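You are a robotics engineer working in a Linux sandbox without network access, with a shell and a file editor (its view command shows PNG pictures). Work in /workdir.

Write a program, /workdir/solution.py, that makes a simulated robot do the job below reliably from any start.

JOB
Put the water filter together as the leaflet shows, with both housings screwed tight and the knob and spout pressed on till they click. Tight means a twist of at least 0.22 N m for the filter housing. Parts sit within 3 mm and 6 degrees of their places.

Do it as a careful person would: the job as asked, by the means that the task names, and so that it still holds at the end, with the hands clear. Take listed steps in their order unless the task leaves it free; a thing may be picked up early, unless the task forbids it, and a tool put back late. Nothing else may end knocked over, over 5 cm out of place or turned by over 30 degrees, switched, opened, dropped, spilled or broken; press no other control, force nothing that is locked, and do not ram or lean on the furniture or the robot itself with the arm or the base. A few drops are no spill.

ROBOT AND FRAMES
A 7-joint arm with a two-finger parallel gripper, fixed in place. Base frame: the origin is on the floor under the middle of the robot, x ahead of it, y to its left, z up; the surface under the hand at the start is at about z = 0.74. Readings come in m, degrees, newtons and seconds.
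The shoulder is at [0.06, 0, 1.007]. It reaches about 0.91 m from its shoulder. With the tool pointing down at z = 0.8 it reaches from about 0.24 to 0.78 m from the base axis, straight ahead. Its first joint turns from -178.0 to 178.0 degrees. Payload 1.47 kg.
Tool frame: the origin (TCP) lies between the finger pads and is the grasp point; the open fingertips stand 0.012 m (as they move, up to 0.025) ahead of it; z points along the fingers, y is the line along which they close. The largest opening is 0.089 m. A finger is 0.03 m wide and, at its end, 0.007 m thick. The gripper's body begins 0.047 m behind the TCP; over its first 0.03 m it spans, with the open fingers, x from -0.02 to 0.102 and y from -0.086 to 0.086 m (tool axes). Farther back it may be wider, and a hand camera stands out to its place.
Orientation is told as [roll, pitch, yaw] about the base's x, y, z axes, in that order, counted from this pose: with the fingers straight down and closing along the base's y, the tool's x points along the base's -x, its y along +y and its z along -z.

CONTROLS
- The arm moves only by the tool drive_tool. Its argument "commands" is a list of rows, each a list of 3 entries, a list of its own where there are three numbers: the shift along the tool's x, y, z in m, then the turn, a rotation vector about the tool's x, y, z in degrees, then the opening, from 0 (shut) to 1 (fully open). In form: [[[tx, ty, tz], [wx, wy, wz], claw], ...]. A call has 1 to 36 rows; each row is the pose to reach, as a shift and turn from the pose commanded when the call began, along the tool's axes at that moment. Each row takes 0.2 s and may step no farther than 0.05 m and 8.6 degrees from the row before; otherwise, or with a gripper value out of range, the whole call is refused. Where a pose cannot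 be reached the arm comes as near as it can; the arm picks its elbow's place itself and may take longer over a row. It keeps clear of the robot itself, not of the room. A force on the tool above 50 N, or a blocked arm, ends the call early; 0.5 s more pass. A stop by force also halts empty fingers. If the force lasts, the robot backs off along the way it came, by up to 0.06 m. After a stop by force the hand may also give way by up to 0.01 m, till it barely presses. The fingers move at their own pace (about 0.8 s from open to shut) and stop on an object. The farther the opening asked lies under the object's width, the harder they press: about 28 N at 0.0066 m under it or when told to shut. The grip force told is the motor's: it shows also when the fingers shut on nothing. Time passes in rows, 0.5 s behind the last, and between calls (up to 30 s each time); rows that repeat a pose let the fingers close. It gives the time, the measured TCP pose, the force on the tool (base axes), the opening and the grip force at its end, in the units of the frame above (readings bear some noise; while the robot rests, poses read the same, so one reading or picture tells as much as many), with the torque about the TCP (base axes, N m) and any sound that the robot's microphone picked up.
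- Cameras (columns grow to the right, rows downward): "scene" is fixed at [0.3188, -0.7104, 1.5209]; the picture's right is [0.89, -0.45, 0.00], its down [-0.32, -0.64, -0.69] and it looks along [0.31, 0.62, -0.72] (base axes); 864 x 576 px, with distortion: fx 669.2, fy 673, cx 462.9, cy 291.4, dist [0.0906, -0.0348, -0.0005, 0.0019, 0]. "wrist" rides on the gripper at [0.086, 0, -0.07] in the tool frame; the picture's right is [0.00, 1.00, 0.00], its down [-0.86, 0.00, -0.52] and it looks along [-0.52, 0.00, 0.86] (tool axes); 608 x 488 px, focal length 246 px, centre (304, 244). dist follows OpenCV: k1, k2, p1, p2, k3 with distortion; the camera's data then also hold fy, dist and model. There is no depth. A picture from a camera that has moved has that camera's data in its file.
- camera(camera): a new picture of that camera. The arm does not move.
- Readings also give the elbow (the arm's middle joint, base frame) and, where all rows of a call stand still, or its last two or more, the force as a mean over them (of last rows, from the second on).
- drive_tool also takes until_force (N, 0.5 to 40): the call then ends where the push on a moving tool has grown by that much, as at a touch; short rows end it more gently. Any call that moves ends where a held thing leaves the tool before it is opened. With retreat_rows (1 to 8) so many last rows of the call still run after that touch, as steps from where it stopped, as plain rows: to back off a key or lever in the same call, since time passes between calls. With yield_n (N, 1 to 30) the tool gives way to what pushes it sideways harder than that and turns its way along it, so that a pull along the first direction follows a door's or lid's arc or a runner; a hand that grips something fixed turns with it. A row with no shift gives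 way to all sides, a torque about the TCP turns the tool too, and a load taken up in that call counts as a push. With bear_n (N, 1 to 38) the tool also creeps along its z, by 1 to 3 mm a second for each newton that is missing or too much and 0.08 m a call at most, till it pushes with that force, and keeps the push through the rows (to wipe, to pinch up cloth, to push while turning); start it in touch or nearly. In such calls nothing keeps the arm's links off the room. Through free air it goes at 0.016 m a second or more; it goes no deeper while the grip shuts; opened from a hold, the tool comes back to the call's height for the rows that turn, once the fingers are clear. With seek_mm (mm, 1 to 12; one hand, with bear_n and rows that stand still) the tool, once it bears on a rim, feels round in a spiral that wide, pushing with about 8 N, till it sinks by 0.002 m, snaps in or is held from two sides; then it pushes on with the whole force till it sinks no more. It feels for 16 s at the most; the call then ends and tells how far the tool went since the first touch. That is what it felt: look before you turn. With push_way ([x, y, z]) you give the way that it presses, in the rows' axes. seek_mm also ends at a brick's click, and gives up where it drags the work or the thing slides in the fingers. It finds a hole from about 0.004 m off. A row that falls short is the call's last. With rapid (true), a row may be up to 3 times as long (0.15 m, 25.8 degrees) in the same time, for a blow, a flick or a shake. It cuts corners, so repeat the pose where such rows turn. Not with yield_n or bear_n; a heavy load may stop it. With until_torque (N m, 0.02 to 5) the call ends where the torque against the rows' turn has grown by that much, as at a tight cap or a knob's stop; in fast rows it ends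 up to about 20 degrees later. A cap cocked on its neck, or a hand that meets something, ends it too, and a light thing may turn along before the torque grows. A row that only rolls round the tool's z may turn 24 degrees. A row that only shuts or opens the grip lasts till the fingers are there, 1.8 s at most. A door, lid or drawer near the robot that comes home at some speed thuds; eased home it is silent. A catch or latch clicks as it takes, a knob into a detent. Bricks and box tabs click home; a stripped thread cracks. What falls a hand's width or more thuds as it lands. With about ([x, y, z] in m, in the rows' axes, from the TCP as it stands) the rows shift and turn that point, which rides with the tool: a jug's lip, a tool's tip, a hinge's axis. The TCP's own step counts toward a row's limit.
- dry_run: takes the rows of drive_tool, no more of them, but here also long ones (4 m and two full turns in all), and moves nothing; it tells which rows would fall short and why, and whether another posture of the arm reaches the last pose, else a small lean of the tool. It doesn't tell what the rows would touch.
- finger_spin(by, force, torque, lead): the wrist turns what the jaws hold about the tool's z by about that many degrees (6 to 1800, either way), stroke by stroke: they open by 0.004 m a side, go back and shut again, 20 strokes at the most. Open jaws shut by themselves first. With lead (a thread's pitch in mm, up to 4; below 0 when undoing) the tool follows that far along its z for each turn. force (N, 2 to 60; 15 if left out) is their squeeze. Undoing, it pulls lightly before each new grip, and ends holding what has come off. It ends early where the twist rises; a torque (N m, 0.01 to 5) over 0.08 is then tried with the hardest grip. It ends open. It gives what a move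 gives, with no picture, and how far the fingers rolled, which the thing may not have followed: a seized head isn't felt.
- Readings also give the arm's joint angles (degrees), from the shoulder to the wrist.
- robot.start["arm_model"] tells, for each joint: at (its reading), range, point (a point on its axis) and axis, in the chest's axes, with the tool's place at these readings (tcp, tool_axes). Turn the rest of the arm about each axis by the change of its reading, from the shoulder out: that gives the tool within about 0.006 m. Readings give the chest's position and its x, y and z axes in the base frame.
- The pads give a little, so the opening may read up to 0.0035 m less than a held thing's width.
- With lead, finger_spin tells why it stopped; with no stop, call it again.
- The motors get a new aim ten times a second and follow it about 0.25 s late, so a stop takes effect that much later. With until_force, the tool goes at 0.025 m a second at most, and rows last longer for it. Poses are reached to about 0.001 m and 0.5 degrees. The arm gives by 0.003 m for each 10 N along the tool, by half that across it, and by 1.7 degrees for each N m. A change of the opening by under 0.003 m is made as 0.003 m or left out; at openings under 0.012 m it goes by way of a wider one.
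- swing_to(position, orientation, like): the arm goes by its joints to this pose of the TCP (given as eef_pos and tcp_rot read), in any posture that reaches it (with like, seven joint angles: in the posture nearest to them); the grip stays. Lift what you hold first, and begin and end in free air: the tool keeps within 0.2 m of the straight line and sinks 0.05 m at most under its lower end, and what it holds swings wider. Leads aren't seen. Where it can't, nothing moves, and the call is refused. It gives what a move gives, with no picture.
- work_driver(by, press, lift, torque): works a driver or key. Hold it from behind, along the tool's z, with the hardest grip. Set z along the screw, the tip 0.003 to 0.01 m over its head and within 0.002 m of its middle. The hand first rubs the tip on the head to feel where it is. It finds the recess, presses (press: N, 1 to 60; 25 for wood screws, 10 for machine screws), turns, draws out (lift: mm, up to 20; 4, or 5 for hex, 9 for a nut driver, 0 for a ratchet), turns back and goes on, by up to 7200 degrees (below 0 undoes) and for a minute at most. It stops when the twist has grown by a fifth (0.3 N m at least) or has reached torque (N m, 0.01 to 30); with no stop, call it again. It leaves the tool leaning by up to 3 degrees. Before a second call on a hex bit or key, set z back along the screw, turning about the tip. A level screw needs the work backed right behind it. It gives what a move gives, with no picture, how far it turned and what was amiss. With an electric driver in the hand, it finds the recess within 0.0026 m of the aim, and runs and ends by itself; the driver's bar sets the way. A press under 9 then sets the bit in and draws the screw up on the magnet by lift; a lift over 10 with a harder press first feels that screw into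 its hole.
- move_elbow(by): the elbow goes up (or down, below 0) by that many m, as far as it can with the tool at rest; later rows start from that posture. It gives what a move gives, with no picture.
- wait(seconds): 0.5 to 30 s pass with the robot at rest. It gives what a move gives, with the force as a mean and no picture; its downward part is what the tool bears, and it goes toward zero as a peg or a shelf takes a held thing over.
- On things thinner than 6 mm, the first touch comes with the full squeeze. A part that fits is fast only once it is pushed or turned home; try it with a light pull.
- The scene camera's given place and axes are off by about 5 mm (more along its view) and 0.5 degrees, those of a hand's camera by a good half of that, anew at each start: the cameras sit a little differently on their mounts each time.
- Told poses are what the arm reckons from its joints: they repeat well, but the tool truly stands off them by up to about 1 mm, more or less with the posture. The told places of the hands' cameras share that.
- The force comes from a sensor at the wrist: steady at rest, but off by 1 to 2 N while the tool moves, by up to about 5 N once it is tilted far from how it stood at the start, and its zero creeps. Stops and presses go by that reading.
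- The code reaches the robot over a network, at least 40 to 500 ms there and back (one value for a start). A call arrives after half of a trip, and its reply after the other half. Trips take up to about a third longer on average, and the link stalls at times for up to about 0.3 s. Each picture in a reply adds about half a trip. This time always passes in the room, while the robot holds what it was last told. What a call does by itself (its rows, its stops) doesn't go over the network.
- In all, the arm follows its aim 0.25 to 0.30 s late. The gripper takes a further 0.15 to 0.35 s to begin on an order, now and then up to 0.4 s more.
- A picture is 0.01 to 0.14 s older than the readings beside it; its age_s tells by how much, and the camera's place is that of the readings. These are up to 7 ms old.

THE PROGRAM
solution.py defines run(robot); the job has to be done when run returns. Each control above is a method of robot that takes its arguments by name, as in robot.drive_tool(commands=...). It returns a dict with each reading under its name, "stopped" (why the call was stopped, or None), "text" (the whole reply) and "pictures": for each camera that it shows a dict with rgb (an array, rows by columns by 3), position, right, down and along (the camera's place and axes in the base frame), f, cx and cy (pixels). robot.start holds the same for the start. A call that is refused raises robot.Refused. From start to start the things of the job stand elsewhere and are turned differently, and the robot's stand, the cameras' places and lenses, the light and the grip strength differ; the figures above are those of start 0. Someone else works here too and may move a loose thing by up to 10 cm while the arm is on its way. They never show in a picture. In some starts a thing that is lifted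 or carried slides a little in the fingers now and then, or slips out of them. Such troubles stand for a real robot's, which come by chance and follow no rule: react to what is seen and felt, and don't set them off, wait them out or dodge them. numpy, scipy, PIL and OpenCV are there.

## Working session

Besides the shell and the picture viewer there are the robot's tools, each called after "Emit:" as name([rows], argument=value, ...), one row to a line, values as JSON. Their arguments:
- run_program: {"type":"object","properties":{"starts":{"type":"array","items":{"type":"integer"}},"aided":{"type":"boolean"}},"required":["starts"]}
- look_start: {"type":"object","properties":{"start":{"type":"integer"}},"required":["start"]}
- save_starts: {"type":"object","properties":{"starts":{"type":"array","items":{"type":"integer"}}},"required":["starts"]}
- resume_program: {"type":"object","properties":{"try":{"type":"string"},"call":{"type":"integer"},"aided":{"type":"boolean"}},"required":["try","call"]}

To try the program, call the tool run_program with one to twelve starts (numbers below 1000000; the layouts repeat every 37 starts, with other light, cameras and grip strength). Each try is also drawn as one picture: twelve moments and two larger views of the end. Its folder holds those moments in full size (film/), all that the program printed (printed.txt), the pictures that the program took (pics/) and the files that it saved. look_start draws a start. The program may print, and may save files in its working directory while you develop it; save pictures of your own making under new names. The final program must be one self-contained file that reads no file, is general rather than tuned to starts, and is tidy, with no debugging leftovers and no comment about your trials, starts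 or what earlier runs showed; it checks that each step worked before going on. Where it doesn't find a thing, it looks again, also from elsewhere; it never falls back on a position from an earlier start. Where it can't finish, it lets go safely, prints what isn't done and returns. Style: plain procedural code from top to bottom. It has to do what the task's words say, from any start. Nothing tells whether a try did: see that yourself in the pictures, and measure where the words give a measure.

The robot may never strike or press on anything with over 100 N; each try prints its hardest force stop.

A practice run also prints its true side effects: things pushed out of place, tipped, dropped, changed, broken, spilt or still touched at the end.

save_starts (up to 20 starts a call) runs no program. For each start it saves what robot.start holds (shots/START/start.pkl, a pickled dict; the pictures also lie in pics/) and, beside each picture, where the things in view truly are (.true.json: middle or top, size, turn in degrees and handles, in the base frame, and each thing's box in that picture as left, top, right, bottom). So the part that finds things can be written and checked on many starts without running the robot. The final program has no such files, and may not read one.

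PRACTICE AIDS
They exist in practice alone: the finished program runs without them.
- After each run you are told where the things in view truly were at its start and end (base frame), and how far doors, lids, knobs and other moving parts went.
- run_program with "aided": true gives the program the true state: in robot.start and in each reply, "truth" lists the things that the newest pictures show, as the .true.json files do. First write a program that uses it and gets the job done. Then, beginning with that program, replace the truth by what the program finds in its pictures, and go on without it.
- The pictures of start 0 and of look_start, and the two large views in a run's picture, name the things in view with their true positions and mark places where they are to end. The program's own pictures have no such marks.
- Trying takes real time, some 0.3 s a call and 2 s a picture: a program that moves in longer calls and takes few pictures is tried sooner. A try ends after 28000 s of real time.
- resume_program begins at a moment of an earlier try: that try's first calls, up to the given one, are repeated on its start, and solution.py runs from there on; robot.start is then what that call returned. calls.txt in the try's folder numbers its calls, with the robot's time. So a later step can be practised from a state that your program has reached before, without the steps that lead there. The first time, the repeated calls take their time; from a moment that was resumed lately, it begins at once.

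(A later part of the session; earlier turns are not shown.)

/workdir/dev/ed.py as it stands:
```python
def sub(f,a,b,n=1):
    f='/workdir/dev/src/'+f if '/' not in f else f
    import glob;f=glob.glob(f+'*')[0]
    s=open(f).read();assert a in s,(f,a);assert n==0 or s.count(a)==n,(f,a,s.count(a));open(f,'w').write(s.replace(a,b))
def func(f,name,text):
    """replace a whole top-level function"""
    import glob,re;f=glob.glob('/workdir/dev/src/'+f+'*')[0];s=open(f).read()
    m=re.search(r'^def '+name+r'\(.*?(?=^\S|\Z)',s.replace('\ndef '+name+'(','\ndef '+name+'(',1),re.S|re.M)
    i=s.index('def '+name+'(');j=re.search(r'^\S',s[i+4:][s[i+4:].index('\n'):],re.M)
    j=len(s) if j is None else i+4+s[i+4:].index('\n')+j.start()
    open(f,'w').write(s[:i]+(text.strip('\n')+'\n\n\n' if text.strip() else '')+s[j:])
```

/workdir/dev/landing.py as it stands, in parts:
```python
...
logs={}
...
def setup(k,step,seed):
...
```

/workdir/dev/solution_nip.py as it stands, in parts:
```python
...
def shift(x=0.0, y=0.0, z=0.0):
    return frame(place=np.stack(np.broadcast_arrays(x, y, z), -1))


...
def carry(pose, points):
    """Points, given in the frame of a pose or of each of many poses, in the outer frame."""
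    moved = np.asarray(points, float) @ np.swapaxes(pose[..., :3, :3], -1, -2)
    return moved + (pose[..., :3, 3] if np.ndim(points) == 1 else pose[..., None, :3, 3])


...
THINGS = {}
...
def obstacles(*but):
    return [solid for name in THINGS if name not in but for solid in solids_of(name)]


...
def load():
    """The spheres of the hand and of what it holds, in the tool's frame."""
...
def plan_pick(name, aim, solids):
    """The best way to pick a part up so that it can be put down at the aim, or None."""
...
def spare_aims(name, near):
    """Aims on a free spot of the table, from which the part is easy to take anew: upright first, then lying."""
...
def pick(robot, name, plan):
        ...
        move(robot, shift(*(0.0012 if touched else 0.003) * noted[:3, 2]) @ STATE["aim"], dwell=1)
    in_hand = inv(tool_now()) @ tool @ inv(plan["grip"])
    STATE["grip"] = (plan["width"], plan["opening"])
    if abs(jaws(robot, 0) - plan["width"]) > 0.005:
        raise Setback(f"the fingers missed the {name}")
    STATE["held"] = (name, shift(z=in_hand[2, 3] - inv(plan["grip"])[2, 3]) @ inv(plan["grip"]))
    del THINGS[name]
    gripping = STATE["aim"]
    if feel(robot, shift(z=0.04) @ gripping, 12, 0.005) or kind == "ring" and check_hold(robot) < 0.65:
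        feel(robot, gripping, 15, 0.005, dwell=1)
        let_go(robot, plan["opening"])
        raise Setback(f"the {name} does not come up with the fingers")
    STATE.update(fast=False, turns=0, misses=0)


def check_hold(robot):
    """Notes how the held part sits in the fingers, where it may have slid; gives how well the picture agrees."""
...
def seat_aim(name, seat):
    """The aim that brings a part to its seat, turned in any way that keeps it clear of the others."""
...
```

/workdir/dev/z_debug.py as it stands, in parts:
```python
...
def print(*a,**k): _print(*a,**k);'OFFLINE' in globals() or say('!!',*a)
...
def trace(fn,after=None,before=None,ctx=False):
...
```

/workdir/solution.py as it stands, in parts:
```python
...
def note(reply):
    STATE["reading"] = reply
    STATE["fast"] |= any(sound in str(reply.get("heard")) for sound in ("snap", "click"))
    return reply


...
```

Emit:
resume_program(try="068_start18", call=59, aided=true)

```text
start 18: the program ran to its end; ended at 195 s after 58 calls; force stops 0; side effects: none; picture: runs/069_start18/film.png
truly, at the start (base frame, m): sealing ring middle [0.54, 0.105, 0.754], turned -90.0 degrees; white filter cartridge middle [0.672, 0.491, 0.787], turned -56.0 degrees; sealing ring middle [0.54, 0.015, 0.754], turned -90.0 degrees; black filter cartridge middle [0.413, 0.555, 0.787], turned -154.0 degrees; filter housing middle [0.504, 0.376, 0.768], turned -137.0 degrees; filter housing middle [0.762, 0.461, 0.768], turned 118.0 degrees; spout middle [0.52, 0.201, 0.761], turned -177.0 degrees; tap knob middle [0.66, 0.215, 0.751], turned 75.0 degrees
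truly, at the end (base frame, m): sealing ring middle [0.59, 0.442, 0.77], turned -20.0 degrees; white filter cartridge middle [0.672, 0.491, 0.787], turned -56.0 degrees; black filter cartridge middle [0.413, 0.555, 0.787], turned -154.0 degrees; filter housing middle [0.504, 0.376, 0.768], turned -137.0 degrees; filter housing middle [0.762, 0.461, 0.768], turned 118.0 degrees; spout middle [0.446, 0.226, 0.751], turned -34.0 degrees; tap knob middle [0.66, 0.215, 0.751], turned 75.0 degrees; leaflet middle [0.933, 0.413, 0.873], turned -90.0 degrees
trying again: the second ring does not come up with the fingers
[60] plan second ring seat=True 0s cost 0.36 w 0.006/0.022 lean 30 tcp [ 0.6755 25.2    31.83  ] tilt 30 yz -0.00 xz 0.50 spare 0.330
[67]     drive_tool stopped in row 4: dF was aske  z=0.7847 F=[0.1, 0.1, 0.9] w=0.0224
[72] hold met 0.32/0.54 w 0.0095 d [-2.2  4.7  4.1  8.2  4.8  2.6]  err [ 4.3  2.  32.7] true tilt 0 yaw -91.0
[75] !! trying again: the second ring does not come up with the fingers
[85]   track: moved 34.0 spout at [0.45   0.2272 0.7516] tilt 93.7 err [-0.2 -0.3  0.4] true tilt 94 yaw -34.0
[85] inspect 2s second ring at [0.5402 0.1036 0.7549] tilt 0.3 err [0.2 0.6 0.9] true tilt 0 yaw -91.0
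[85] plan second ring seat=True 0s cost 0.55 w 0.011/0.022 lean 0 tcp [ 0.     22.4    27.8465] tilt 0 yz -0.00 xz 0.00 spare 0.228
[92]     drive_tool stopped in row 9: dF was aske  z=0.7774 F=[0.0, -0.1, 0.3] w=0.0224
[97] hold met 0.78/0.78 w 0.0106 d [-0.6  0.3  1.8 -0.6 -1.5 -0. ]  err [-0.4  0.6  1. ] true tilt 0 yaw -90.0
[97] picked met 0.78 w 0.0106 dz -2.2
[99] hold met 0.78/0.78 w 0.0106 d [-0.6  0.3  1.9 -0.6 -1.6 -0. ]  err [-0.4  0.6  1.1] true tilt 0 yaw -90.0
[99] place seat=True 0s tilt 0 yz 0.00 xz -0.00 spare 0.041
[100]   corrective swing [-8.  0. 11. -0. -7.  0.  4.]
[104] hold met 0.78/0.80 w 0.0106 d [-0.2  0.2  1.  -0.4 -0.9 -0. ]  err [-0.2  0.1 -0.3] true tilt 0 yaw -16.0
[107]     drive_tool stopped in row 26: dF was ask  z=0.8196 F=[0.1, -0.1, 0.7] w=0.0106
[107] lowered True [-0.   0.2 -3. ] F [0.1, -0.1, 0.7]
[117] inspect 1s second ring at [0.5894 0.442  0.7706] tilt 0.0 err [-0.6  0.   0.6] true tilt 0 yaw -20.0
[117]   is_at True [0.5 0.  0. ] 
[117] ===== ring True t=195

cpu 4 pics 10
```

```bash
cd /workdir; python3 - <<'EOF'
exec(open('dev/ed.py').read())
sub('h_','check_hold(robot) < 0.55','check_hold(robot) < 0.65')
EOF
cat dev/src/[a-y]_*.py > solution.py; python3 -c "import solution" && echo ok; awk 'length>120' solution.py | wc -l; diff dev/solution_quarter_turns.py solution.py; cp solution.py dev/solution_nip.py
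```

```text
ok
0
1249c1249,1250
<     A ring is pinched by its wall; other parts are held across their axis, with the tool leaning in any way.
---
>     A ring is pinched by its wall, from above or else with the corners of the leaning fingers.
>     Other parts are held across their axis, with the tool leaning in any way.
1253c1254,1257
<         return [(0.011, 0.022, pinch, np.zeros(2))]
---
>         lean, flip = (grid.ravel() for grid in np.meshgrid([-60, -45, -30, 30, 45, 60], [0, 180]))
>         nip = (shift(0, 0.0252, 0.003) @ turn(Y, lean) @ frame(TOOL_DOWN)
>                @ shift(0.015 * np.sign(lean), 0, -fingertip(0.006)) @ turn(Z, flip))
>         return [(0.011, 0.022, pinch, np.zeros(len(pinch))), (0.006, 0.022, nip, np.full(len(nip), 5.0))]
1395c1399,1400
<              @ turn(Y, RANDOM.choice([0, 0, -20, -40, -55], count)) @ turn(Z, RANDOM.choice([0, 90, 180, 270], count))
---
>              @ turn(Y, RANDOM.choice([20, 0, 0, -20, -40, -55, -70], count))
>              @ turn(Z, RANDOM.choice([0, 90, 180, 270], count))
1479,1480c1484,1485
<         touched = feel(robot, tool @ shift(z=0.0055), 3, 0.0005, dwell=2)
<         move(robot, STATE["aim"] @ shift(z=-0.0012 if touched else -0.003), dwell=1)
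---
>         touched = feel(robot, shift(*-0.0055 * noted[:3, 2]) @ tool, 3, 0.0005, dwell=2)
>         move(robot, shift(*(0.0012 if touched else 0.003) * noted[:3, 2]) @ STATE["aim"], dwell=1)
1488,1489c1493,1494
<     if feel(robot, shift(z=0.04) @ gripping, 12, 0.005):
<         move(robot, gripping, 0.005, dwell=1)
---
>     if feel(robot, shift(z=0.04) @ gripping, 12, 0.005) or kind == "ring" and check_hold(robot) < 0.65:
>         feel(robot, gripping, 15, 0.005, dwell=1)
1491c1496
<         raise Setback(f"the {name} is caught")
---
>         raise Setback(f"the {name} does not come up with the fingers")
1496c1501
<     """Measures whether the held part has slid in the fingers, and notes how it sits there now."""
---
>     """Notes how the held part sits in the fingers, where it may have slid; gives how well the picture agrees."""
1511a1517
>     return best
```

Emit:
run_program(starts=[209,210,211,212,213,214,215,216,240,242,245,282])

```text
start 209: the program ran to its end; ended at 1119 s after 504 calls; force stops 0; side effects: none; picture: runs/070_start209/film.png
truly, at the start (base frame, m): sealing ring middle [0.54, -0.195, 0.754], turned -90.0 degrees; white filter cartridge middle [0.512, 0.331, 0.787], turned -112.0 degrees; sealing ring middle [0.54, -0.285, 0.754], turned -90.0 degrees; black filter cartridge middle [0.645, 0.236, 0.787], turned 175.0 degrees; filter housing middle [0.463, 0.414, 0.768], turned 42.0 degrees; filter housing middle [0.706, 0.095, 0.768], turned -16.0 degrees; spout middle [0.638, -0.183, 0.751], turned -105.0 degrees; tap knob middle [0.783, 0.109, 0.751], turned 135.0 degrees
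truly, at the end (base frame, m): sealing ring middle [0.59, 0.142, 0.77], turned -84.0 degrees; white filter cartridge middle [0.59, 0.143, 0.83], turned -111.0 degrees; sealing ring middle [0.59, 0.054, 0.77], turned -91.0 degrees; black filter cartridge middle [0.59, 0.055, 0.83], turned -175.0 degrees; filter housing middle [0.59, 0.054, 0.839], turned -89.0 degrees; filter housing middle [0.59, 0.142, 0.839], turned 173.0 degrees; spout middle [0.587, -0.016, 0.831], turned -90.0 degrees; tap knob middle [0.572, -0.06, 0.779], turned 141.0 degrees
the filter is put together

start 210: the program ran to its end; ended at 1222 s after 623 calls; force stops 0; side effects: none; picture: runs/070_start210/film.png
truly, at the start (base frame, m): sealing ring middle [0.54, -0.295, 0.754], turned -90.0 degrees; white filter cartridge middle [0.617, 0.344, 0.787], turned 45.0 degrees; sealing ring middle [0.539, -0.383, 0.754], turned -89.0 degrees; black filter cartridge middle [0.685, -0.056, 0.787], turned 20.0 degrees; filter housing middle [0.458, -0.028, 0.768], turned 88.0 degrees; filter housing middle [0.52, 0.167, 0.768], turned -52.0 degrees; spout middle [0.737, -0.325, 0.751], turned -105.0 degrees; tap knob middle [0.476, -0.32, 0.751], turned -92.0 degrees
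truly, at the end (base frame, m): sealing ring middle [0.59, 0.042, 0.77], turned -109.0 degrees; white filter cartridge middle [0.59, 0.042, 0.83], turned 45.0 degrees; sealing ring middle [0.59, -0.046, 0.77], turned -89.0 degrees; black filter cartridge middle [0.591, -0.046, 0.83], turned 11.0 degrees; filter housing middle [0.59, -0.046, 0.839], turned -95.0 degrees; filter housing middle [0.59, 0.042, 0.839], turned 153.0 degrees; spout middle [0.587, -0.116, 0.831], turned -90.0 degrees; tap knob middle [0.572, -0.16, 0.779], turned -91.0 degrees
trying again: stopped in row 6: the held thing left the tool; the commanded pose is now the measured one
trying again: the fingers missed the first ring
trying again: the fingers missed the first ring
the filter is put together

start 211: the program ran to its end; ended at 1139 s after 528 calls; force stops 0; side effects: none; picture: runs/070_start211/film.png
truly, at the start (base frame, m): sealing ring middle [0.589, -0.296, 0.754], turned -91.0 degrees; white filter cartridge middle [0.55, 0.065, 0.787], turned -97.0 degrees; sealing ring middle [0.59, -0.385, 0.754], turned -90.0 degrees; black filter cartridge middle [0.508, 0.208, 0.787], turned 80.0 degrees; filter housing middle [0.655, 0.173, 0.768], turned 105.0 degrees; filter housing middle [0.673, 0.338, 0.768], turned 31.0 degrees; spout middle [0.717, -0.266, 0.751], turned -66.0 degrees; tap knob middle [0.498, -0.069, 0.751], turned 52.0 degrees
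truly, at the end (base frame, m): sealing ring middle [0.64, 0.042, 0.77], turned -87.0 degrees; white filter cartridge middle [0.641, 0.042, 0.83], turned -92.0 degrees; sealing ring middle [0.64, -0.045, 0.77], turned -85.0 degrees; black filter cartridge middle [0.641, -0.045, 0.83], turned 90.0 degrees; filter housing middle [0.64, 0.042, 0.839], turned 123.0 degrees; filter housing middle [0.64, -0.046, 0.839], turned 126.0 degrees; spout middle [0.637, -0.116, 0.831], turned -90.0 degrees; tap knob middle [0.622, -0.16, 0.779], turned 47.0 degrees
the filter is put together

start 212: the program ran to its end; ended at 1071 s after 503 calls; force stops 0; side effects: none; picture: runs/070_start212/film.png
truly, at the start (base frame, m): sealing ring middle [0.54, -0.195, 0.754], turned -90.0 degrees; white filter cartridge middle [0.614, 0.315, 0.787], turned 122.0 degrees; sealing ring middle [0.54, -0.285, 0.754], turned -90.0 degrees; black filter cartridge middle [0.365, 0.166, 0.787], turned 109.0 degrees; filter housing middle [0.727, 0.129, 0.768], turned 37.0 degrees; filter housing middle [0.517, 0.463, 0.768], turned -4.0 degrees; spout middle [0.652, -0.248, 0.751], turned 175.0 degrees; tap knob middle [0.693, -0.067, 0.751], turned 152.0 degrees
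truly, at the end (base frame, m): sealing ring middle [0.59, 0.142, 0.77], turned -90.0 degrees; white filter cartridge middle [0.59, 0.143, 0.83], turned 123.0 degrees; sealing ring middle [0.59, 0.054, 0.77], turned -97.0 degrees; black filter cartridge middle [0.591, 0.054, 0.83], turned 59.0 degrees; filter housing middle [0.59, 0.142, 0.839], turned 107.0 degrees; filter housing middle [0.59, 0.054, 0.839], turned -88.0 degrees; spout middle [0.587, -0.016, 0.831], turned -90.0 degrees; tap knob middle [0.572, -0.06, 0.779], turned 147.0 degrees
the filter is put together

start 213: the program ran to its end; ended at 1030 s after 497 calls; force stops 0; side effects: none; picture: runs/070_start213/film.png
truly, at the start (base frame, m): sealing ring middle [0.54, -0.395, 0.754], turned -90.0 degrees; white filter cartridge middle [0.678, -0.202, 0.787], turned 107.0 degrees; sealing ring middle [0.539, -0.486, 0.754], turned -89.0 degrees; black filter cartridge middle [0.517, -0.045, 0.787], turned -118.0 degrees; filter housing middle [0.697, 0.063, 0.768], turned 118.0 degrees; filter housing middle [0.624, 0.276, 0.768], turned -35.0 degrees; spout middle [0.455, -0.195, 0.751], turned -77.0 degrees; tap knob middle [0.698, -0.278, 0.751], turned -103.0 degrees
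truly, at the end (base frame, m): sealing ring middle [0.59, -0.058, 0.77], turned -90.0 degrees; white filter cartridge middle [0.59, -0.058, 0.83], turned 113.0 degrees; sealing ring middle [0.59, -0.146, 0.77], turned -94.0 degrees; black filter cartridge middle [0.591, -0.146, 0.83], turned -123.0 degrees; filter housing middle [0.59, -0.058, 0.839], turned 89.0 degrees; filter housing middle [0.59, -0.146, 0.839], turned -106.0 degrees; spout middle [0.587, -0.216, 0.831], turned -91.0 degrees; tap knob middle [0.572, -0.26, 0.779], turned -98.0 degrees
the filter is put together

start 214: the program ran to its end; ended at 1181 s after 618 calls; force stops 0; side effects: none; picture: runs/070_start214/film.png
truly, at the start (base frame, m): sealing ring middle [0.541, -0.198, 0.754], turned -87.0 degrees; white filter cartridge middle [0.693, 0.144, 0.787], turned 131.0 degrees; sealing ring middle [0.54, -0.285, 0.754], turned -90.0 degrees; black filter cartridge middle [0.494, 0.126, 0.787], turned 56.0 degrees; filter housing middle [0.494, 0.276, 0.768], turned 133.0 degrees; filter housing middle [0.643, 0.341, 0.768], turned -63.0 degrees; spout middle [0.657, 0.008, 0.75], turned 153.0 degrees; tap knob middle [0.514, -0.066, 0.751], turned -160.0 degrees
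truly, at the end (base frame, m): sealing ring middle [0.59, 0.142, 0.77], turned -87.0 degrees; white filter cartridge middle [0.59, 0.142, 0.83], turned 136.0 degrees; sealing ring middle [0.59, 0.054, 0.77], turned -86.0 degrees; black filter cartridge middle [0.591, 0.055, 0.83], turned 60.0 degrees; filter housing middle [0.59, 0.142, 0.839], turned 76.0 degrees; filter housing middle [0.59, 0.054, 0.839], turned -128.0 degrees; spout middle [0.587, -0.016, 0.831], turned -90.0 degrees; tap knob middle [0.572, -0.06, 0.779], turned -161.0 degrees
trying again: stopped in row 9: the held thing left the tool; the commanded pose is now the measured one
trying again: stopped in row 9: the held thing left the tool; the commanded pose is now the measured one
the filter is put together

start 215: the program ran to its end; ended at 1036 s after 505 calls; force stops 0; side effects: none; picture: runs/070_start215/film.png
truly, at the start (base frame, m): sealing ring middle [0.541, -0.152, 0.754], turned -88.0 degrees; white filter cartridge middle [0.719, 0.164, 0.787], turned -157.0 degrees; sealing ring middle [0.54, -0.235, 0.754], turned -90.0 degrees; black filter cartridge middle [0.537, 0.49, 0.787], turned 158.0 degrees; filter housing middle [0.463, 0.352, 0.768], turned -85.0 degrees; filter housing middle [0.796, 0.451, 0.768], turned -22.0 degrees; spout middle [0.691, -0.251, 0.751], turned 129.0 degrees; tap knob middle [0.503, 0.12, 0.751], turned 24.0 degrees
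truly, at the end (base frame, m): sealing ring middle [0.59, 0.192, 0.77], turned -91.0 degrees; white filter cartridge middle [0.59, 0.192, 0.83], turned -151.0 degrees; sealing ring middle [0.59, 0.104, 0.77], turned -83.0 degrees; black filter cartridge middle [0.591, 0.104, 0.83], turned 152.0 degrees; filter housing middle [0.59, 0.192, 0.839], turned 179.0 degrees; filter housing middle [0.59, 0.104, 0.839], turned -86.0 degrees; spout middle [0.587, 0.034, 0.831], turned -90.0 degrees; tap knob middle [0.572, -0.01, 0.779], turned 30.0 degrees
the filter is put together

start 216: the program ran to its end; ended at 1662 s after 925 calls; force stops 0; side effects: none; picture: runs/070_start216/film.png
truly, at the start (base frame, m): sealing ring middle [0.54, -0.145, 0.754], turned -90.0 degrees; white filter cartridge middle [0.508, 0.131, 0.787], turned 123.0 degrees; sealing ring middle [0.54, -0.235, 0.754], turned -90.0 degrees; black filter cartridge middle [0.581, 0.51, 0.787], turned -96.0 degrees; filter housing middle [0.432, 0.234, 0.768], turned 150.0 degrees; filter housing middle [0.689, 0.206, 0.768], turned -80.0 degrees; spout middle [0.758, -0.029, 0.751], turned -24.0 degrees; tap knob middle [0.683, -0.197, 0.751], turned 85.0 degrees
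truly, at the end (base frame, m): sealing ring middle [0.59, 0.192, 0.77], turned -108.0 degrees; white filter cartridge middle [0.591, 0.192, 0.83], turned 118.0 degrees; sealing ring middle [0.59, 0.104, 0.77], turned -94.0 degrees; black filter cartridge middle [0.591, 0.104, 0.83], turned -91.0 degrees; filter housing middle [0.59, 0.104, 0.839], turned -92.0 degrees; filter housing middle [0.59, 0.192, 0.839], turned 119.0 degrees; spout middle [0.587, 0.034, 0.831], turned -90.0 degrees; tap knob middle [0.572, -0.01, 0.779], turned 90.0 degrees
the spout does not go in, and is taken anew
trying again: the held thing left the tool; the commanded pose is now the measured one
trying again: stopped in row 7: the held thing left the tool; the commanded pose is now the measured one
the filter is put together

start 240: the program ran to its end; ended at 1124 s after 596 calls; force stops 0; side effects: none; picture: runs/070_start240/film.png
truly, at the start (base frame, m): sealing ring middle [0.54, 0.105, 0.754], turned -90.0 degrees; white filter cartridge middle [0.672, 0.491, 0.787], turned -56.0 degrees; sealing ring middle [0.54, 0.015, 0.754], turned -90.0 degrees; black filter cartridge middle [0.413, 0.555, 0.787], turned -154.0 degrees; filter housing middle [0.504, 0.376, 0.768], turned -137.0 degrees; filter housing middle [0.762, 0.461, 0.768], turned 118.0 degrees; spout middle [0.52, 0.201, 0.761], turned -177.0 degrees; tap knob middle [0.66, 0.215, 0.751], turned 75.0 degrees
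truly, at the end (base frame, m): sealing ring middle [0.59, 0.442, 0.77], turned -11.0 degrees; white filter cartridge middle [0.59, 0.442, 0.83], turned -52.0 degrees; sealing ring middle [0.59, 0.355, 0.77], turned -83.0 degrees; black filter cartridge middle [0.59, 0.354, 0.83], turned -158.0 degrees; filter housing middle [0.59, 0.442, 0.839], turned -158.0 degrees; filter housing middle [0.59, 0.354, 0.839], turned 135.0 degrees; spout middle [0.587, 0.284, 0.831], turned -90.0 degrees; tap knob middle [0.572, 0.24, 0.779], turned 70.0 degrees
the filter is put together

start 242: the program ran to its end; ended at 1072 s after 555 calls; force stops 0; side effects: none; picture: runs/070_start242/film.png
truly, at the start (base frame, m): sealing ring middle [0.315, -0.591, 0.754], turned -135.0 degrees; white filter cartridge middle [0.373, -0.365, 0.787], turned -68.0 degrees; sealing ring middle [0.251, -0.654, 0.754], turned -135.0 degrees; black filter cartridge middle [0.637, -0.267, 0.787], turned 155.0 degrees; filter housing middle [0.487, -0.278, 0.768], turned 32.0 degrees; filter housing middle [0.717, -0.48, 0.768], turned -155.0 degrees; spout middle [0.639, -0.417, 0.751], turned 35.0 degrees; tap knob middle [0.136, -0.539, 0.751], turned 10.0 degrees
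truly, at the end (base frame, m): sealing ring middle [0.589, -0.387, 0.77], turned -129.0 degrees; white filter cartridge middle [0.588, -0.388, 0.83], turned -63.0 degrees; sealing ring middle [0.526, -0.45, 0.77], turned -149.0 degrees; black filter cartridge middle [0.526, -0.45, 0.83], turned 160.0 degrees; filter housing middle [0.588, -0.388, 0.839], turned 63.0 degrees; filter housing middle [0.526, -0.45, 0.839], turned -116.0 degrees; spout middle [0.474, -0.497, 0.831], turned -135.0 degrees; tap knob middle [0.433, -0.518, 0.779], turned 14.0 degrees
the filter is put together

start 245: the program ran to its end; ended at 3213 s after 1839 calls; force stops 0; side effects: none; picture: runs/070_start245/film.png
truly, at the start (base frame, m): sealing ring middle [0.59, 0.315, 0.754], turned -45.0 degrees; white filter cartridge middle [0.367, 0.478, 0.787], turned 82.0 degrees; sealing ring middle [0.654, 0.251, 0.754], turned -45.0 degrees; black filter cartridge middle [0.438, 0.744, 0.787], turned 137.0 degrees; filter housing middle [0.274, 0.644, 0.768], turned 116.0 degrees; filter housing middle [0.558, 0.636, 0.768], turned 105.0 degrees; spout middle [0.399, 0.323, 0.751], turned -151.0 degrees; tap knob middle [0.583, 0.485, 0.751], turned 114.0 degrees
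truly, at the end (base frame, m): sealing ring middle [0.388, 0.589, 0.77], turned -30.0 degrees; white filter cartridge middle [0.387, 0.589, 0.83], turned 78.0 degrees; sealing ring middle [0.449, 0.526, 0.77], turned -56.0 degrees; black filter cartridge middle [0.45, 0.526, 0.83], turned 137.0 degrees; filter housing middle [0.387, 0.588, 0.839], turned -161.0 degrees; filter housing middle [0.45, 0.526, 0.839], turned -56.0 degrees; spout middle [0.497, 0.474, 0.831], turned -45.0 degrees; tap knob middle [0.518, 0.433, 0.779], turned 117.0 degrees
trying again: stopped in row 10: the held thing left the tool; the commanded pose is now the measured one
trying again: stopped in row 5: the held thing left the tool; the commanded pose is now the measured one
the spout does not go in, and is taken anew
trying again: no place for the held part
the spout does not go in, and is taken anew
trying again: no place for the held part
the spout does not go in, and is taken anew
trying again: no place for the held part
trying again: no place for the held part
trying again: it found no way there; nothing moved
the filter is put together

start 282: the program ran to its end; ended at 998 s after 515 calls; force stops 0; side effects: none; picture: runs/070_start282/film.png
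truly, at the start (base frame, m): sealing ring middle [0.59, 0.315, 0.754], turned -45.0 degrees; white filter cartridge middle [0.367, 0.478, 0.787], turned 82.0 degrees; sealing ring middle [0.654, 0.251, 0.754], turned -45.0 degrees; black filter cartridge middle [0.438, 0.744, 0.787], turned 137.0 degrees; filter housing middle [0.274, 0.644, 0.768], turned 116.0 degrees; filter housing middle [0.558, 0.636, 0.768], turned 105.0 degrees; spout middle [0.399, 0.323, 0.751], turned -151.0 degrees; tap knob middle [0.583, 0.485, 0.751], turned 114.0 degrees
truly, at the end (base frame, m): sealing ring middle [0.387, 0.588, 0.77], turned -33.0 degrees; white filter cartridge middle [0.388, 0.589, 0.83], turned 81.0 degrees; sealing ring middle [0.45, 0.526, 0.77], turned -50.0 degrees; black filter cartridge middle [0.45, 0.527, 0.83], turned 137.0 degrees; filter housing middle [0.387, 0.588, 0.839], turned -24.0 degrees; filter housing middle [0.45, 0.526, 0.839], turned -44.0 degrees; spout middle [0.497, 0.474, 0.831], turned -45.0 degrees; tap knob middle [0.518, 0.433, 0.779], turned 119.0 degrees
trying again: it found no way there; nothing moved
the filter is put together
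```

```bash
cd /workdir; python3 - <<'EOF'
import glob,os
from PIL import Image,ImageDraw
ims=[]
for run in ('066_start200','070_start216','070_start245'):
    C=[l.split() for l in open(f'runs/{run}/calls.txt')]
    cams=[int(c[0]) for c in C if c[3]=='camera']
    F=sorted((f for f in glob.glob(f'runs/{run}/pics/*_wrist.png') if '/000_' not in f),key=lambda f:int(os.path.basename(f).split('_')[0]))
    assert len(F)==len(cams)
    for i,(a,b) in enumerate(zip(cams,cams[1:])):
        if b-a>60:
            print(run,'cam call',a,'next',b,F[i])
            im=Image.open(F[i]).crop((104,40,504,440));ImageDraw.Draw(im).text((4,4),f'{run} {a}-{b}',fill='yellow');ims.append(im)
W=Image.new('RGB',(400*4,400*((len(ims)+3)//4)))
for i,im in enumerate(ims): W.paste(im,(400*(i%4),400*(i//4)))
W.save('/tmp/m.png')
EOF
```

```text
066_start200 cam call 507 next 805 runs/066_start200/pics/558_wrist.png
070_start216 cam call 428 next 731 runs/070_start216/pics/477_wrist.png
070_start245 cam call 602 next 969 runs/070_start245/pics/655_wrist.png
070_start245 cam call 979 next 1310 runs/070_start245/pics/1040_wrist.png
070_start245 cam call 1313 next 1679 runs/070_start245/pics/1378_wrist.png
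070_start245 cam call 1690 next 1759 runs/070_start245/pics/1760_wrist.png
```

View /tmp/m.png

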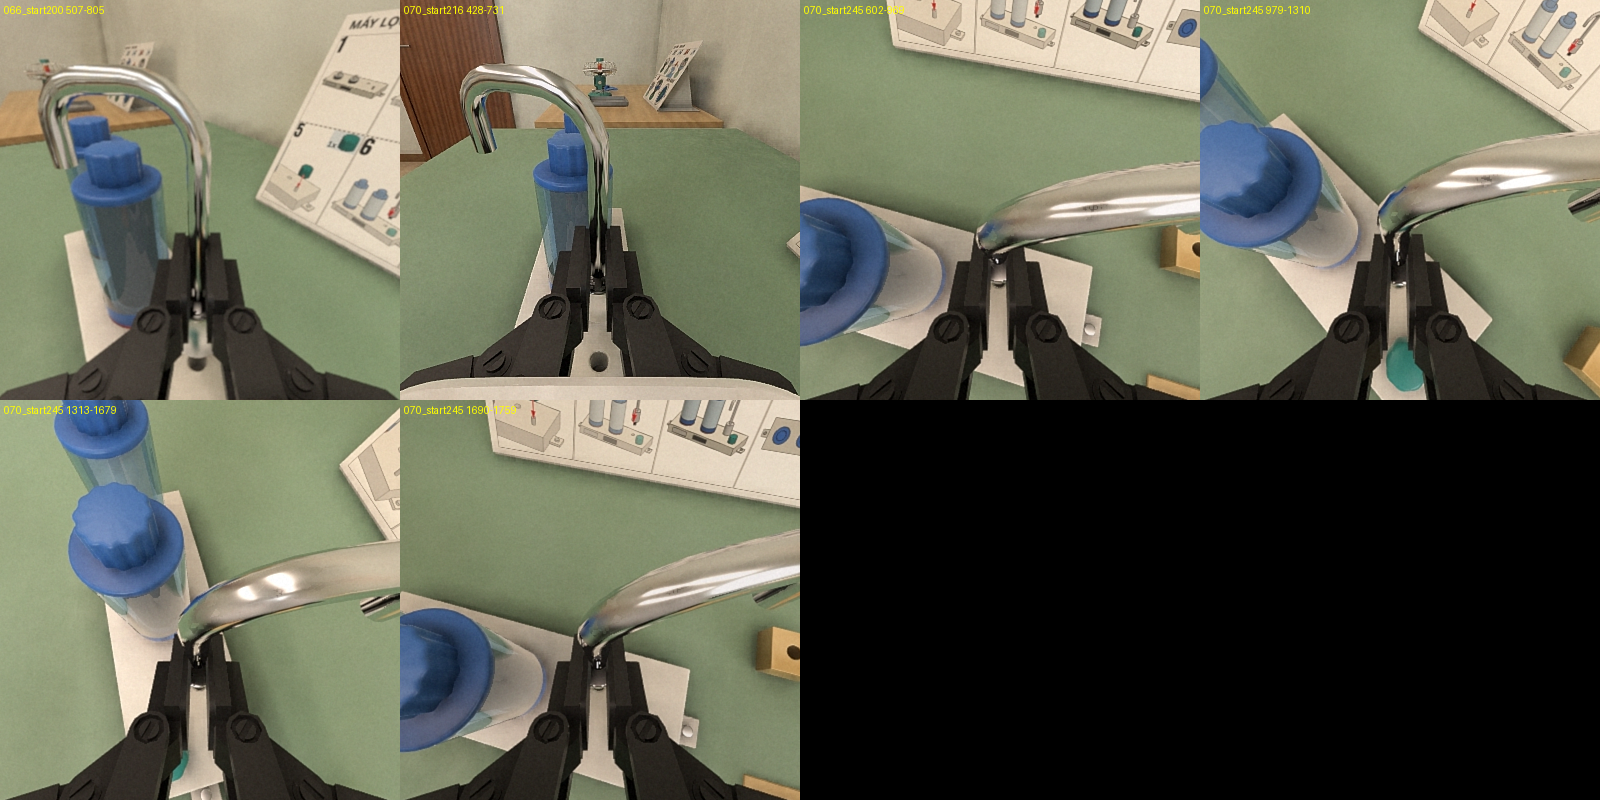

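```bash
cd /workdir; cat > /tmp/probe.py <<'EOF'

def run(robot):
    r = robot.wait(seconds=0.5); note(r)
    c = robot.camera(camera="wrist")
    T = c["truth"] if isinstance(c["truth"], list) else c["truth"].get("things")
    print(r["eef_pos"], r["tcp_rot"], r["width"], r["force"], r["moment"])
    for t in T:
        if "spout" in t["name"]:
            print(t)
EOF
cat dev/src/[a-y]_*.py /tmp/probe.py > solution.py; sed -n 428,450p runs/070_start216/calls.txt | tr '\n' ';'
```

```text
428 903.8 s camera;429 905.1 s drive_tool;430 906.0 s drive_tool;431 907.3 s drive_tool;432 910.4 s drive_tool;433 911.5 s drive_tool;434 912.6 s wait;435 913.5 s drive_tool;436 915.9 s drive_tool;437 917.0 s drive_tool;438 918.1 s wait;439 919.1 s drive_tool;440 921.5 s drive_tool;441 922.6 s drive_tool;442 923.7 s wait;443 924.6 s drive_tool;444 927.0 s drive_tool;445 928.1 s drive_tool;446 929.3 s wait;447 930.2 s drive_tool;448 932.5 s drive_tool;449 933.6 s drive_tool;450 934.8 s wait;
```

Emit:
resume_program(try="070_start216", call=430, aided=true)

```text
start 216: the program ran to its end; ended at 908 s after 2 calls; force stops 0; side effects: wf spout is still touched; picture: runs/071_start216/film.png
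truly, at the start (base frame, m): sealing ring middle [0.54, -0.145, 0.754], turned -90.0 degrees; white filter cartridge middle [0.508, 0.131, 0.787], turned 123.0 degrees; sealing ring middle [0.54, -0.235, 0.754], turned -90.0 degrees; black filter cartridge middle [0.581, 0.51, 0.787], turned -96.0 degrees; filter housing middle [0.432, 0.234, 0.768], turned 150.0 degrees; filter housing middle [0.689, 0.206, 0.768], turned -80.0 degrees; spout middle [0.758, -0.029, 0.751], turned -24.0 degrees; tap knob middle [0.683, -0.197, 0.751], turned 85.0 degrees
truly, at the end (base frame, m): sealing ring middle [0.59, 0.192, 0.77], turned -108.0 degrees; white filter cartridge middle [0.591, 0.192, 0.83], turned 118.0 degrees; sealing ring middle [0.59, 0.104, 0.77], turned -94.0 degrees; black filter cartridge middle [0.591, 0.104, 0.83], turned -91.0 degrees; filter housing middle [0.59, 0.104, 0.839], turned -92.0 degrees; filter housing middle [0.59, 0.192, 0.839], turned 119.0 degrees; spout middle [0.588, 0.046, 0.87], turned -108.0 degrees; tap knob middle [0.572, -0.01, 0.779], turned 90.0 degrees; leaflet middle [0.955, -0.017, 0.873], turned -88.0 degrees
[0.6082, 0.0165, 0.8625] [114.9, 90.0, 24.7] 0.0087 [0.6, -0.7, 0.1] [-0.07, 0.03, 0.08]
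{'name': 'spout', 'centre': [0.588, 0.046, 0.87], 'size': [0.028, 0.07, 0.157], 'yaw': -108.0, 'tilt': 9, 'foot_top_z': [0.789, 0.952]}
```

Emit:
resume_program(try="066_start200", call=509, aided=true)

```text
start 200: the program ran to its end; ended at 969 s after 2 calls; force stops 0; side effects: wf spout is still touched; picture: runs/072_start200/film.png
truly, at the start (base frame, m): sealing ring middle [0.59, -0.145, 0.754], turned -90.0 degrees; white filter cartridge middle [0.567, 0.293, 0.787], turned 157.0 degrees; sealing ring middle [0.59, -0.235, 0.754], turned -90.0 degrees; black filter cartridge middle [0.451, 0.265, 0.787], turned 61.0 degrees; filter housing middle [0.74, 0.035, 0.768], turned 160.0 degrees; filter housing middle [0.744, 0.195, 0.768], turned 69.0 degrees; spout middle [0.807, -0.085, 0.751], turned -39.0 degrees; tap knob middle [0.468, -0.096, 0.751], turned 96.0 degrees
truly, at the end (base frame, m): sealing ring middle [0.64, 0.192, 0.77], turned -76.0 degrees; white filter cartridge middle [0.64, 0.193, 0.83], turned 157.0 degrees; sealing ring middle [0.64, 0.104, 0.77], turned -74.0 degrees; black filter cartridge middle [0.641, 0.104, 0.83], turned 61.0 degrees; filter housing middle [0.64, 0.104, 0.839], turned -113.0 degrees; filter housing middle [0.64, 0.192, 0.839], turned 118.0 degrees; spout middle [0.637, 0.039, 0.87], turned -126.0 degrees; tap knob middle [0.622, -0.01, 0.779], turned 91.0 degrees; leaflet middle [0.995, 0.022, 0.873], turned -85.0 degrees
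[0.6462, 0.0135, 0.8619] [123.4, 90.0, 3.3] 0.0088 [-0.5, 2.3, -0.3] [-0.01, 0.03, -0.26]
{'name': 'spout', 'centre': [0.637, 0.039, 0.87], 'size': [0.028, 0.07, 0.157], 'yaw': -126.0, 'tilt': 1, 'foot_top_z': [0.791, 0.949]}
```

Emit:
resume_program(try="070_start245", call=604, aided=true)

```text
start 245: the program ran to its end; ended at 1223 s after 2 calls; force stops 0; side effects: wf spout is still touched; picture: runs/073_start245/film.png
truly, at the start (base frame, m): sealing ring middle [0.59, 0.315, 0.754], turned -45.0 degrees; white filter cartridge middle [0.367, 0.478, 0.787], turned 82.0 degrees; sealing ring middle [0.654, 0.251, 0.754], turned -45.0 degrees; black filter cartridge middle [0.438, 0.744, 0.787], turned 137.0 degrees; filter housing middle [0.274, 0.644, 0.768], turned 116.0 degrees; filter housing middle [0.558, 0.636, 0.768], turned 105.0 degrees; spout middle [0.399, 0.323, 0.751], turned -151.0 degrees; tap knob middle [0.583, 0.485, 0.751], turned 114.0 degrees
truly, at the end (base frame, m): white filter cartridge middle [0.387, 0.589, 0.83], turned 78.0 degrees; sealing ring middle [0.449, 0.526, 0.77], turned -56.0 degrees; black filter cartridge middle [0.45, 0.526, 0.83], turned 137.0 degrees; filter housing middle [0.387, 0.588, 0.839], turned -161.0 degrees; filter housing middle [0.45, 0.526, 0.839], turned -56.0 degrees; spout middle [0.535, 0.489, 0.872], turned 66.0 degrees; tap knob middle [0.518, 0.433, 0.779], turned 117.0 degrees; leaflet middle [0.755, 0.742, 0.873], turned -43.0 degrees
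[0.507, 0.4804, 0.8705] [-0.2, 50.0, -120.3] 0.009 [-0.6, -0.8, -0.3] [0.01, -0.04, -0.02]
{'name': 'spout', 'centre': [0.535, 0.489, 0.872], 'size': [0.028, 0.07, 0.157], 'yaw': 66.0, 'tilt': 4, 'foot_top_z': [0.793, 0.952]}
```

```bash
cd /workdir; cat dev/src/[a-y]_*.py > solution.py; cmp solution.py dev/solution_nip.py && echo restored; python3 - <<'EOF'
import glob,re,numpy as np,collections
R=collections.defaultdict(list)
for f in sorted(glob.glob('runs/0[345]*/trace.txt')):
    if int(f[5:8])<36: continue
    w=None;c0=None;seat=False
    for l in open(f):
        m=re.match(r'\[(\d+)\] *(.*)',l)
        if not m: continue
        c,t=int(m.group(1)),m.group(2)
        m=re.match(r'plan (.*) seat=\w+ .*cost ([\d.]+) w ([\d.]+)',t)
        if m: w=m.group(3) if m.group(1)=='spout' else None
        if t.startswith('place'): seat='seat=True' in t
        if t.startswith('hold'): c0=c
        if t.startswith('lowered') and w and seat: R[w].append(((c-c0)//4 if 'True' in t else 99))
for w in R: print(w,len(R[w]),sorted(R[w]))
EOF
cat > /tmp/t112.py <<'EOF'
import sys;A=sys.argv[1:];sys.argv=sys.argv[:1]
exec(open('/workdir/dev/landing.py').read())
_g=grips_of
def only(sel):
    global grips_of
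    grips_of=lambda kind:[g for g in _g(kind) if sel(g[0])]
for k in sorted(logs)[int(A[0])::2]:
    L=pickle.load(open(logs[k],'rb'));l=next(l for l in L if (l.get('ctx') or ('',))[0]=='inspect');sp=l['things']['spout'].copy()
    name,seat=setup(k,7,0);THINGS['spout']=sp;out=[]
    for where in (0,1,2):
        for sel in (lambda w:w>0.02,lambda w:w<0.02):
            only(sel);p=plan_pick('spout',seat_aim('spout',seat),obstacles('spout'));out.append('%5.2f'%p['cost'] if p else '  -  ')
        out.append('|')
        a=spare_aims('spout',carry(THINGS['base'],(-0.2,0,0)))[0];THINGS['spout']=shift(z=-0.008)@a['poses'][np.argsort(a['costs'])[where*5]]
    _print(k,*out,flush=True)
EOF
export OMP_NUM_THREADS=1 OPENBLAS_NUM_THREADS=1; (python3 /tmp/t112.py 0 > /tmp/o0.txt 2>&1 &); python3 /tmp/t112.py 1 > /tmp/o1.txt 2>&1; sleep 25; sort -n /tmp/o0.txt /tmp/o1.txt
```

```text
restored
0.009 23 [1, 1, 1, 1, 1, 1, 1, 1, 1, 1, 1, 1, 1, 1, 1, 2, 5, 9, 10, 20, 24, 99, 99]
0.028 47 [1, 1, 1, 1, 1, 1, 1, 1, 1, 1, 1, 1, 1, 1, 1, 1, 1, 1, 1, 1, 1, 1, 1, 1, 2, 2, 2, 2, 2, 3, 3, 4, 5, 7, 8, 9, 11, 12, 14, 20, 46, 99, 99, 99, 99, 99, 99]
0  2.35  2.81 |  2.13  2.33 |  2.53  2.78 |
1   -     -   |  2.13  2.33 |  2.53  2.77 |
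2  2.40   -   |  2.54  2.96 |  2.53  2.82 |
3   -    2.62 |  2.54  2.94 |  2.53  2.81 |
4   -    2.22 |  2.53  2.86 |  2.53  2.70 |
5  2.31  2.33 |  2.54  2.94 |  2.54  2.98 |
6   -     -   |  2.54  2.82 |  2.54  2.83 |
7  2.43  2.10 |  2.53  2.80 |  2.53  2.84 |
8  3.44  2.34 |  2.54  2.94 |  2.53  2.81 |
9  2.52  2.39 |  2.53  2.86 |  2.53  2.70 |
10   -     -   |  2.12  2.30 |  2.12  2.29 |
11   -     -   |  2.11  2.31 |  2.11  2.30 |
12  2.27  2.29 |  2.54  2.94 |  2.53  2.98 |
13  3.45  2.36 |  2.54  2.94 |  2.53  2.98 |
14  2.06  2.20 |  2.12  2.30 |  2.12  2.29 |
15   -     -   |  2.54  2.79 |  2.53  2.84 |
16  3.74  2.69 |  2.53  2.95 |  2.53  2.81 |
17  2.42  2.22 |  2.12  2.30 |  2.12  2.29 |
18  2.56  2.31 |  2.53  2.73 |  2.52  2.55 |
19  2.26  2.15 |  2.54  2.95 |  2.54  2.99 |
20   -     -   |  2.12  2.30 |  2.12  2.30 |
21   -    3.47 |  2.52  2.73 |  2.13  2.31 |
22  2.35   -   |  2.53  2.73 |  2.52  2.55 |
23  2.10  2.20 |  2.36  2.38 |  2.86  2.78 |
24   -    2.44 |  2.54  2.95 |  2.55  2.99 |
25  2.18  3.12 |  2.11  2.31 |  2.11  2.30 |
26   -     -   |  2.11  2.31 |  2.53  2.84 |
27  1.95  2.26 |  2.54  2.94 |  2.54  2.98 |
28  2.12  2.29 |  2.52  2.75 |  2.52  2.60 |
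29   -    2.32 |  2.54  2.94 |  2.54  2.99 |
30  2.43  2.47 |  2.54  2.94 |  2.53  2.81 |
31  3.10  2.76 |  2.54  2.95 |  2.53  2.82 |
32   -    2.82 |  2.12  2.30 |  2.12  2.29 |
33   -    2.38 |  2.12  2.30 |  2.11  2.29 |
34  3.55  2.42 |  2.53  2.87 |  2.53  2.70 |
35   -    2.72 |  2.61  2.86 |  2.52  2.80 |
36  2.16  2.41 |  2.54  2.82 |  2.54  2.83 |
```

```bash
cd /workdir; python3 - <<'EOF'
import glob,os,re,numpy as np,collections
from PIL import Image,ImageDraw
R=collections.defaultdict(list);ims=[]
for run in sorted(glob.glob('runs/058*')+glob.glob('runs/06[0156]*')+glob.glob('runs/070*')):
    C=[l.split() for l in open(f'{run}/calls.txt')]
    cams=[int(c[0]) for c in C if c[3]=='camera']
    spins=[int(c[0]) for c in C if c[3]=='finger_spin']
    F=sorted((f for f in glob.glob(f'{run}/pics/*_wrist.png') if '/000_' not in f),key=lambda f:int(os.path.basename(f).split('_')[0]))
    if len(F)!=len(cams) or not spins: continue
    S=''.join(c[3][0] for c in C)
    for i,(a,b) in enumerate(zip(cams,cams[1:])):
        seg=S[a:b]
        if a>spins[-1] and re.match(r'd{4}(dwdd)*d{4,5}[sw]',seg) or a>spins[-1] and b-a>60:
            im=np.asarray(Image.open(F[i]).convert('RGB')).astype(float)
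            # outer edge of the dark fingers at a row through the linkage
            g=im[368:376].mean((0,2));dark=np.flatnonzero(g<0.5*np.median(g[np.r_[60:160,448:548]]));dark=dark[(dark>180)&(dark<428)]
            wid=np.ptp(dark) if len(dark) else 0
            n=seg.count('dwd')+1
            R[run[5:]].append((n,wid));
            t=Image.open(F[i]).crop((154,60,454,420)).resize((125,150));ImageDraw.Draw(t).text((2,2),f'{run[-3:]}: {n}',fill='red');ims.append((n,t))
ims.sort(key=lambda x:-x[0])
print(len(ims),[x[0] for x in ims])
W=Image.new('RGB',(125*12,150*((len(ims)+11)//12)))
for i,(n,im) in enumerate(ims): W.paste(im,(125*(i%12),150*(i//12)))
W.save('/tmp/m.png')
EOF
```

```text
76 [73, 73, 73, 73, 73, 33, 19, 13, 13, 12, 12, 11, 11, 8, 8, 8, 7, 5, 5, 5, 5, 4, 4, 3, 3, 3, 3, 2, 2, 2, 2, 2, 2, 2, 1, 1, 1, 1, 1, 1, 1, 1, 1, 1, 1, 1, 1, 1, 1, 1, 1, 1, 1, 1, 1, 1, 1, 1, 1, 1, 1, 1, 1, 1, 1, 1, 1, 1, 1, 1, 1, 1, 1, 1, 1, 1]
```

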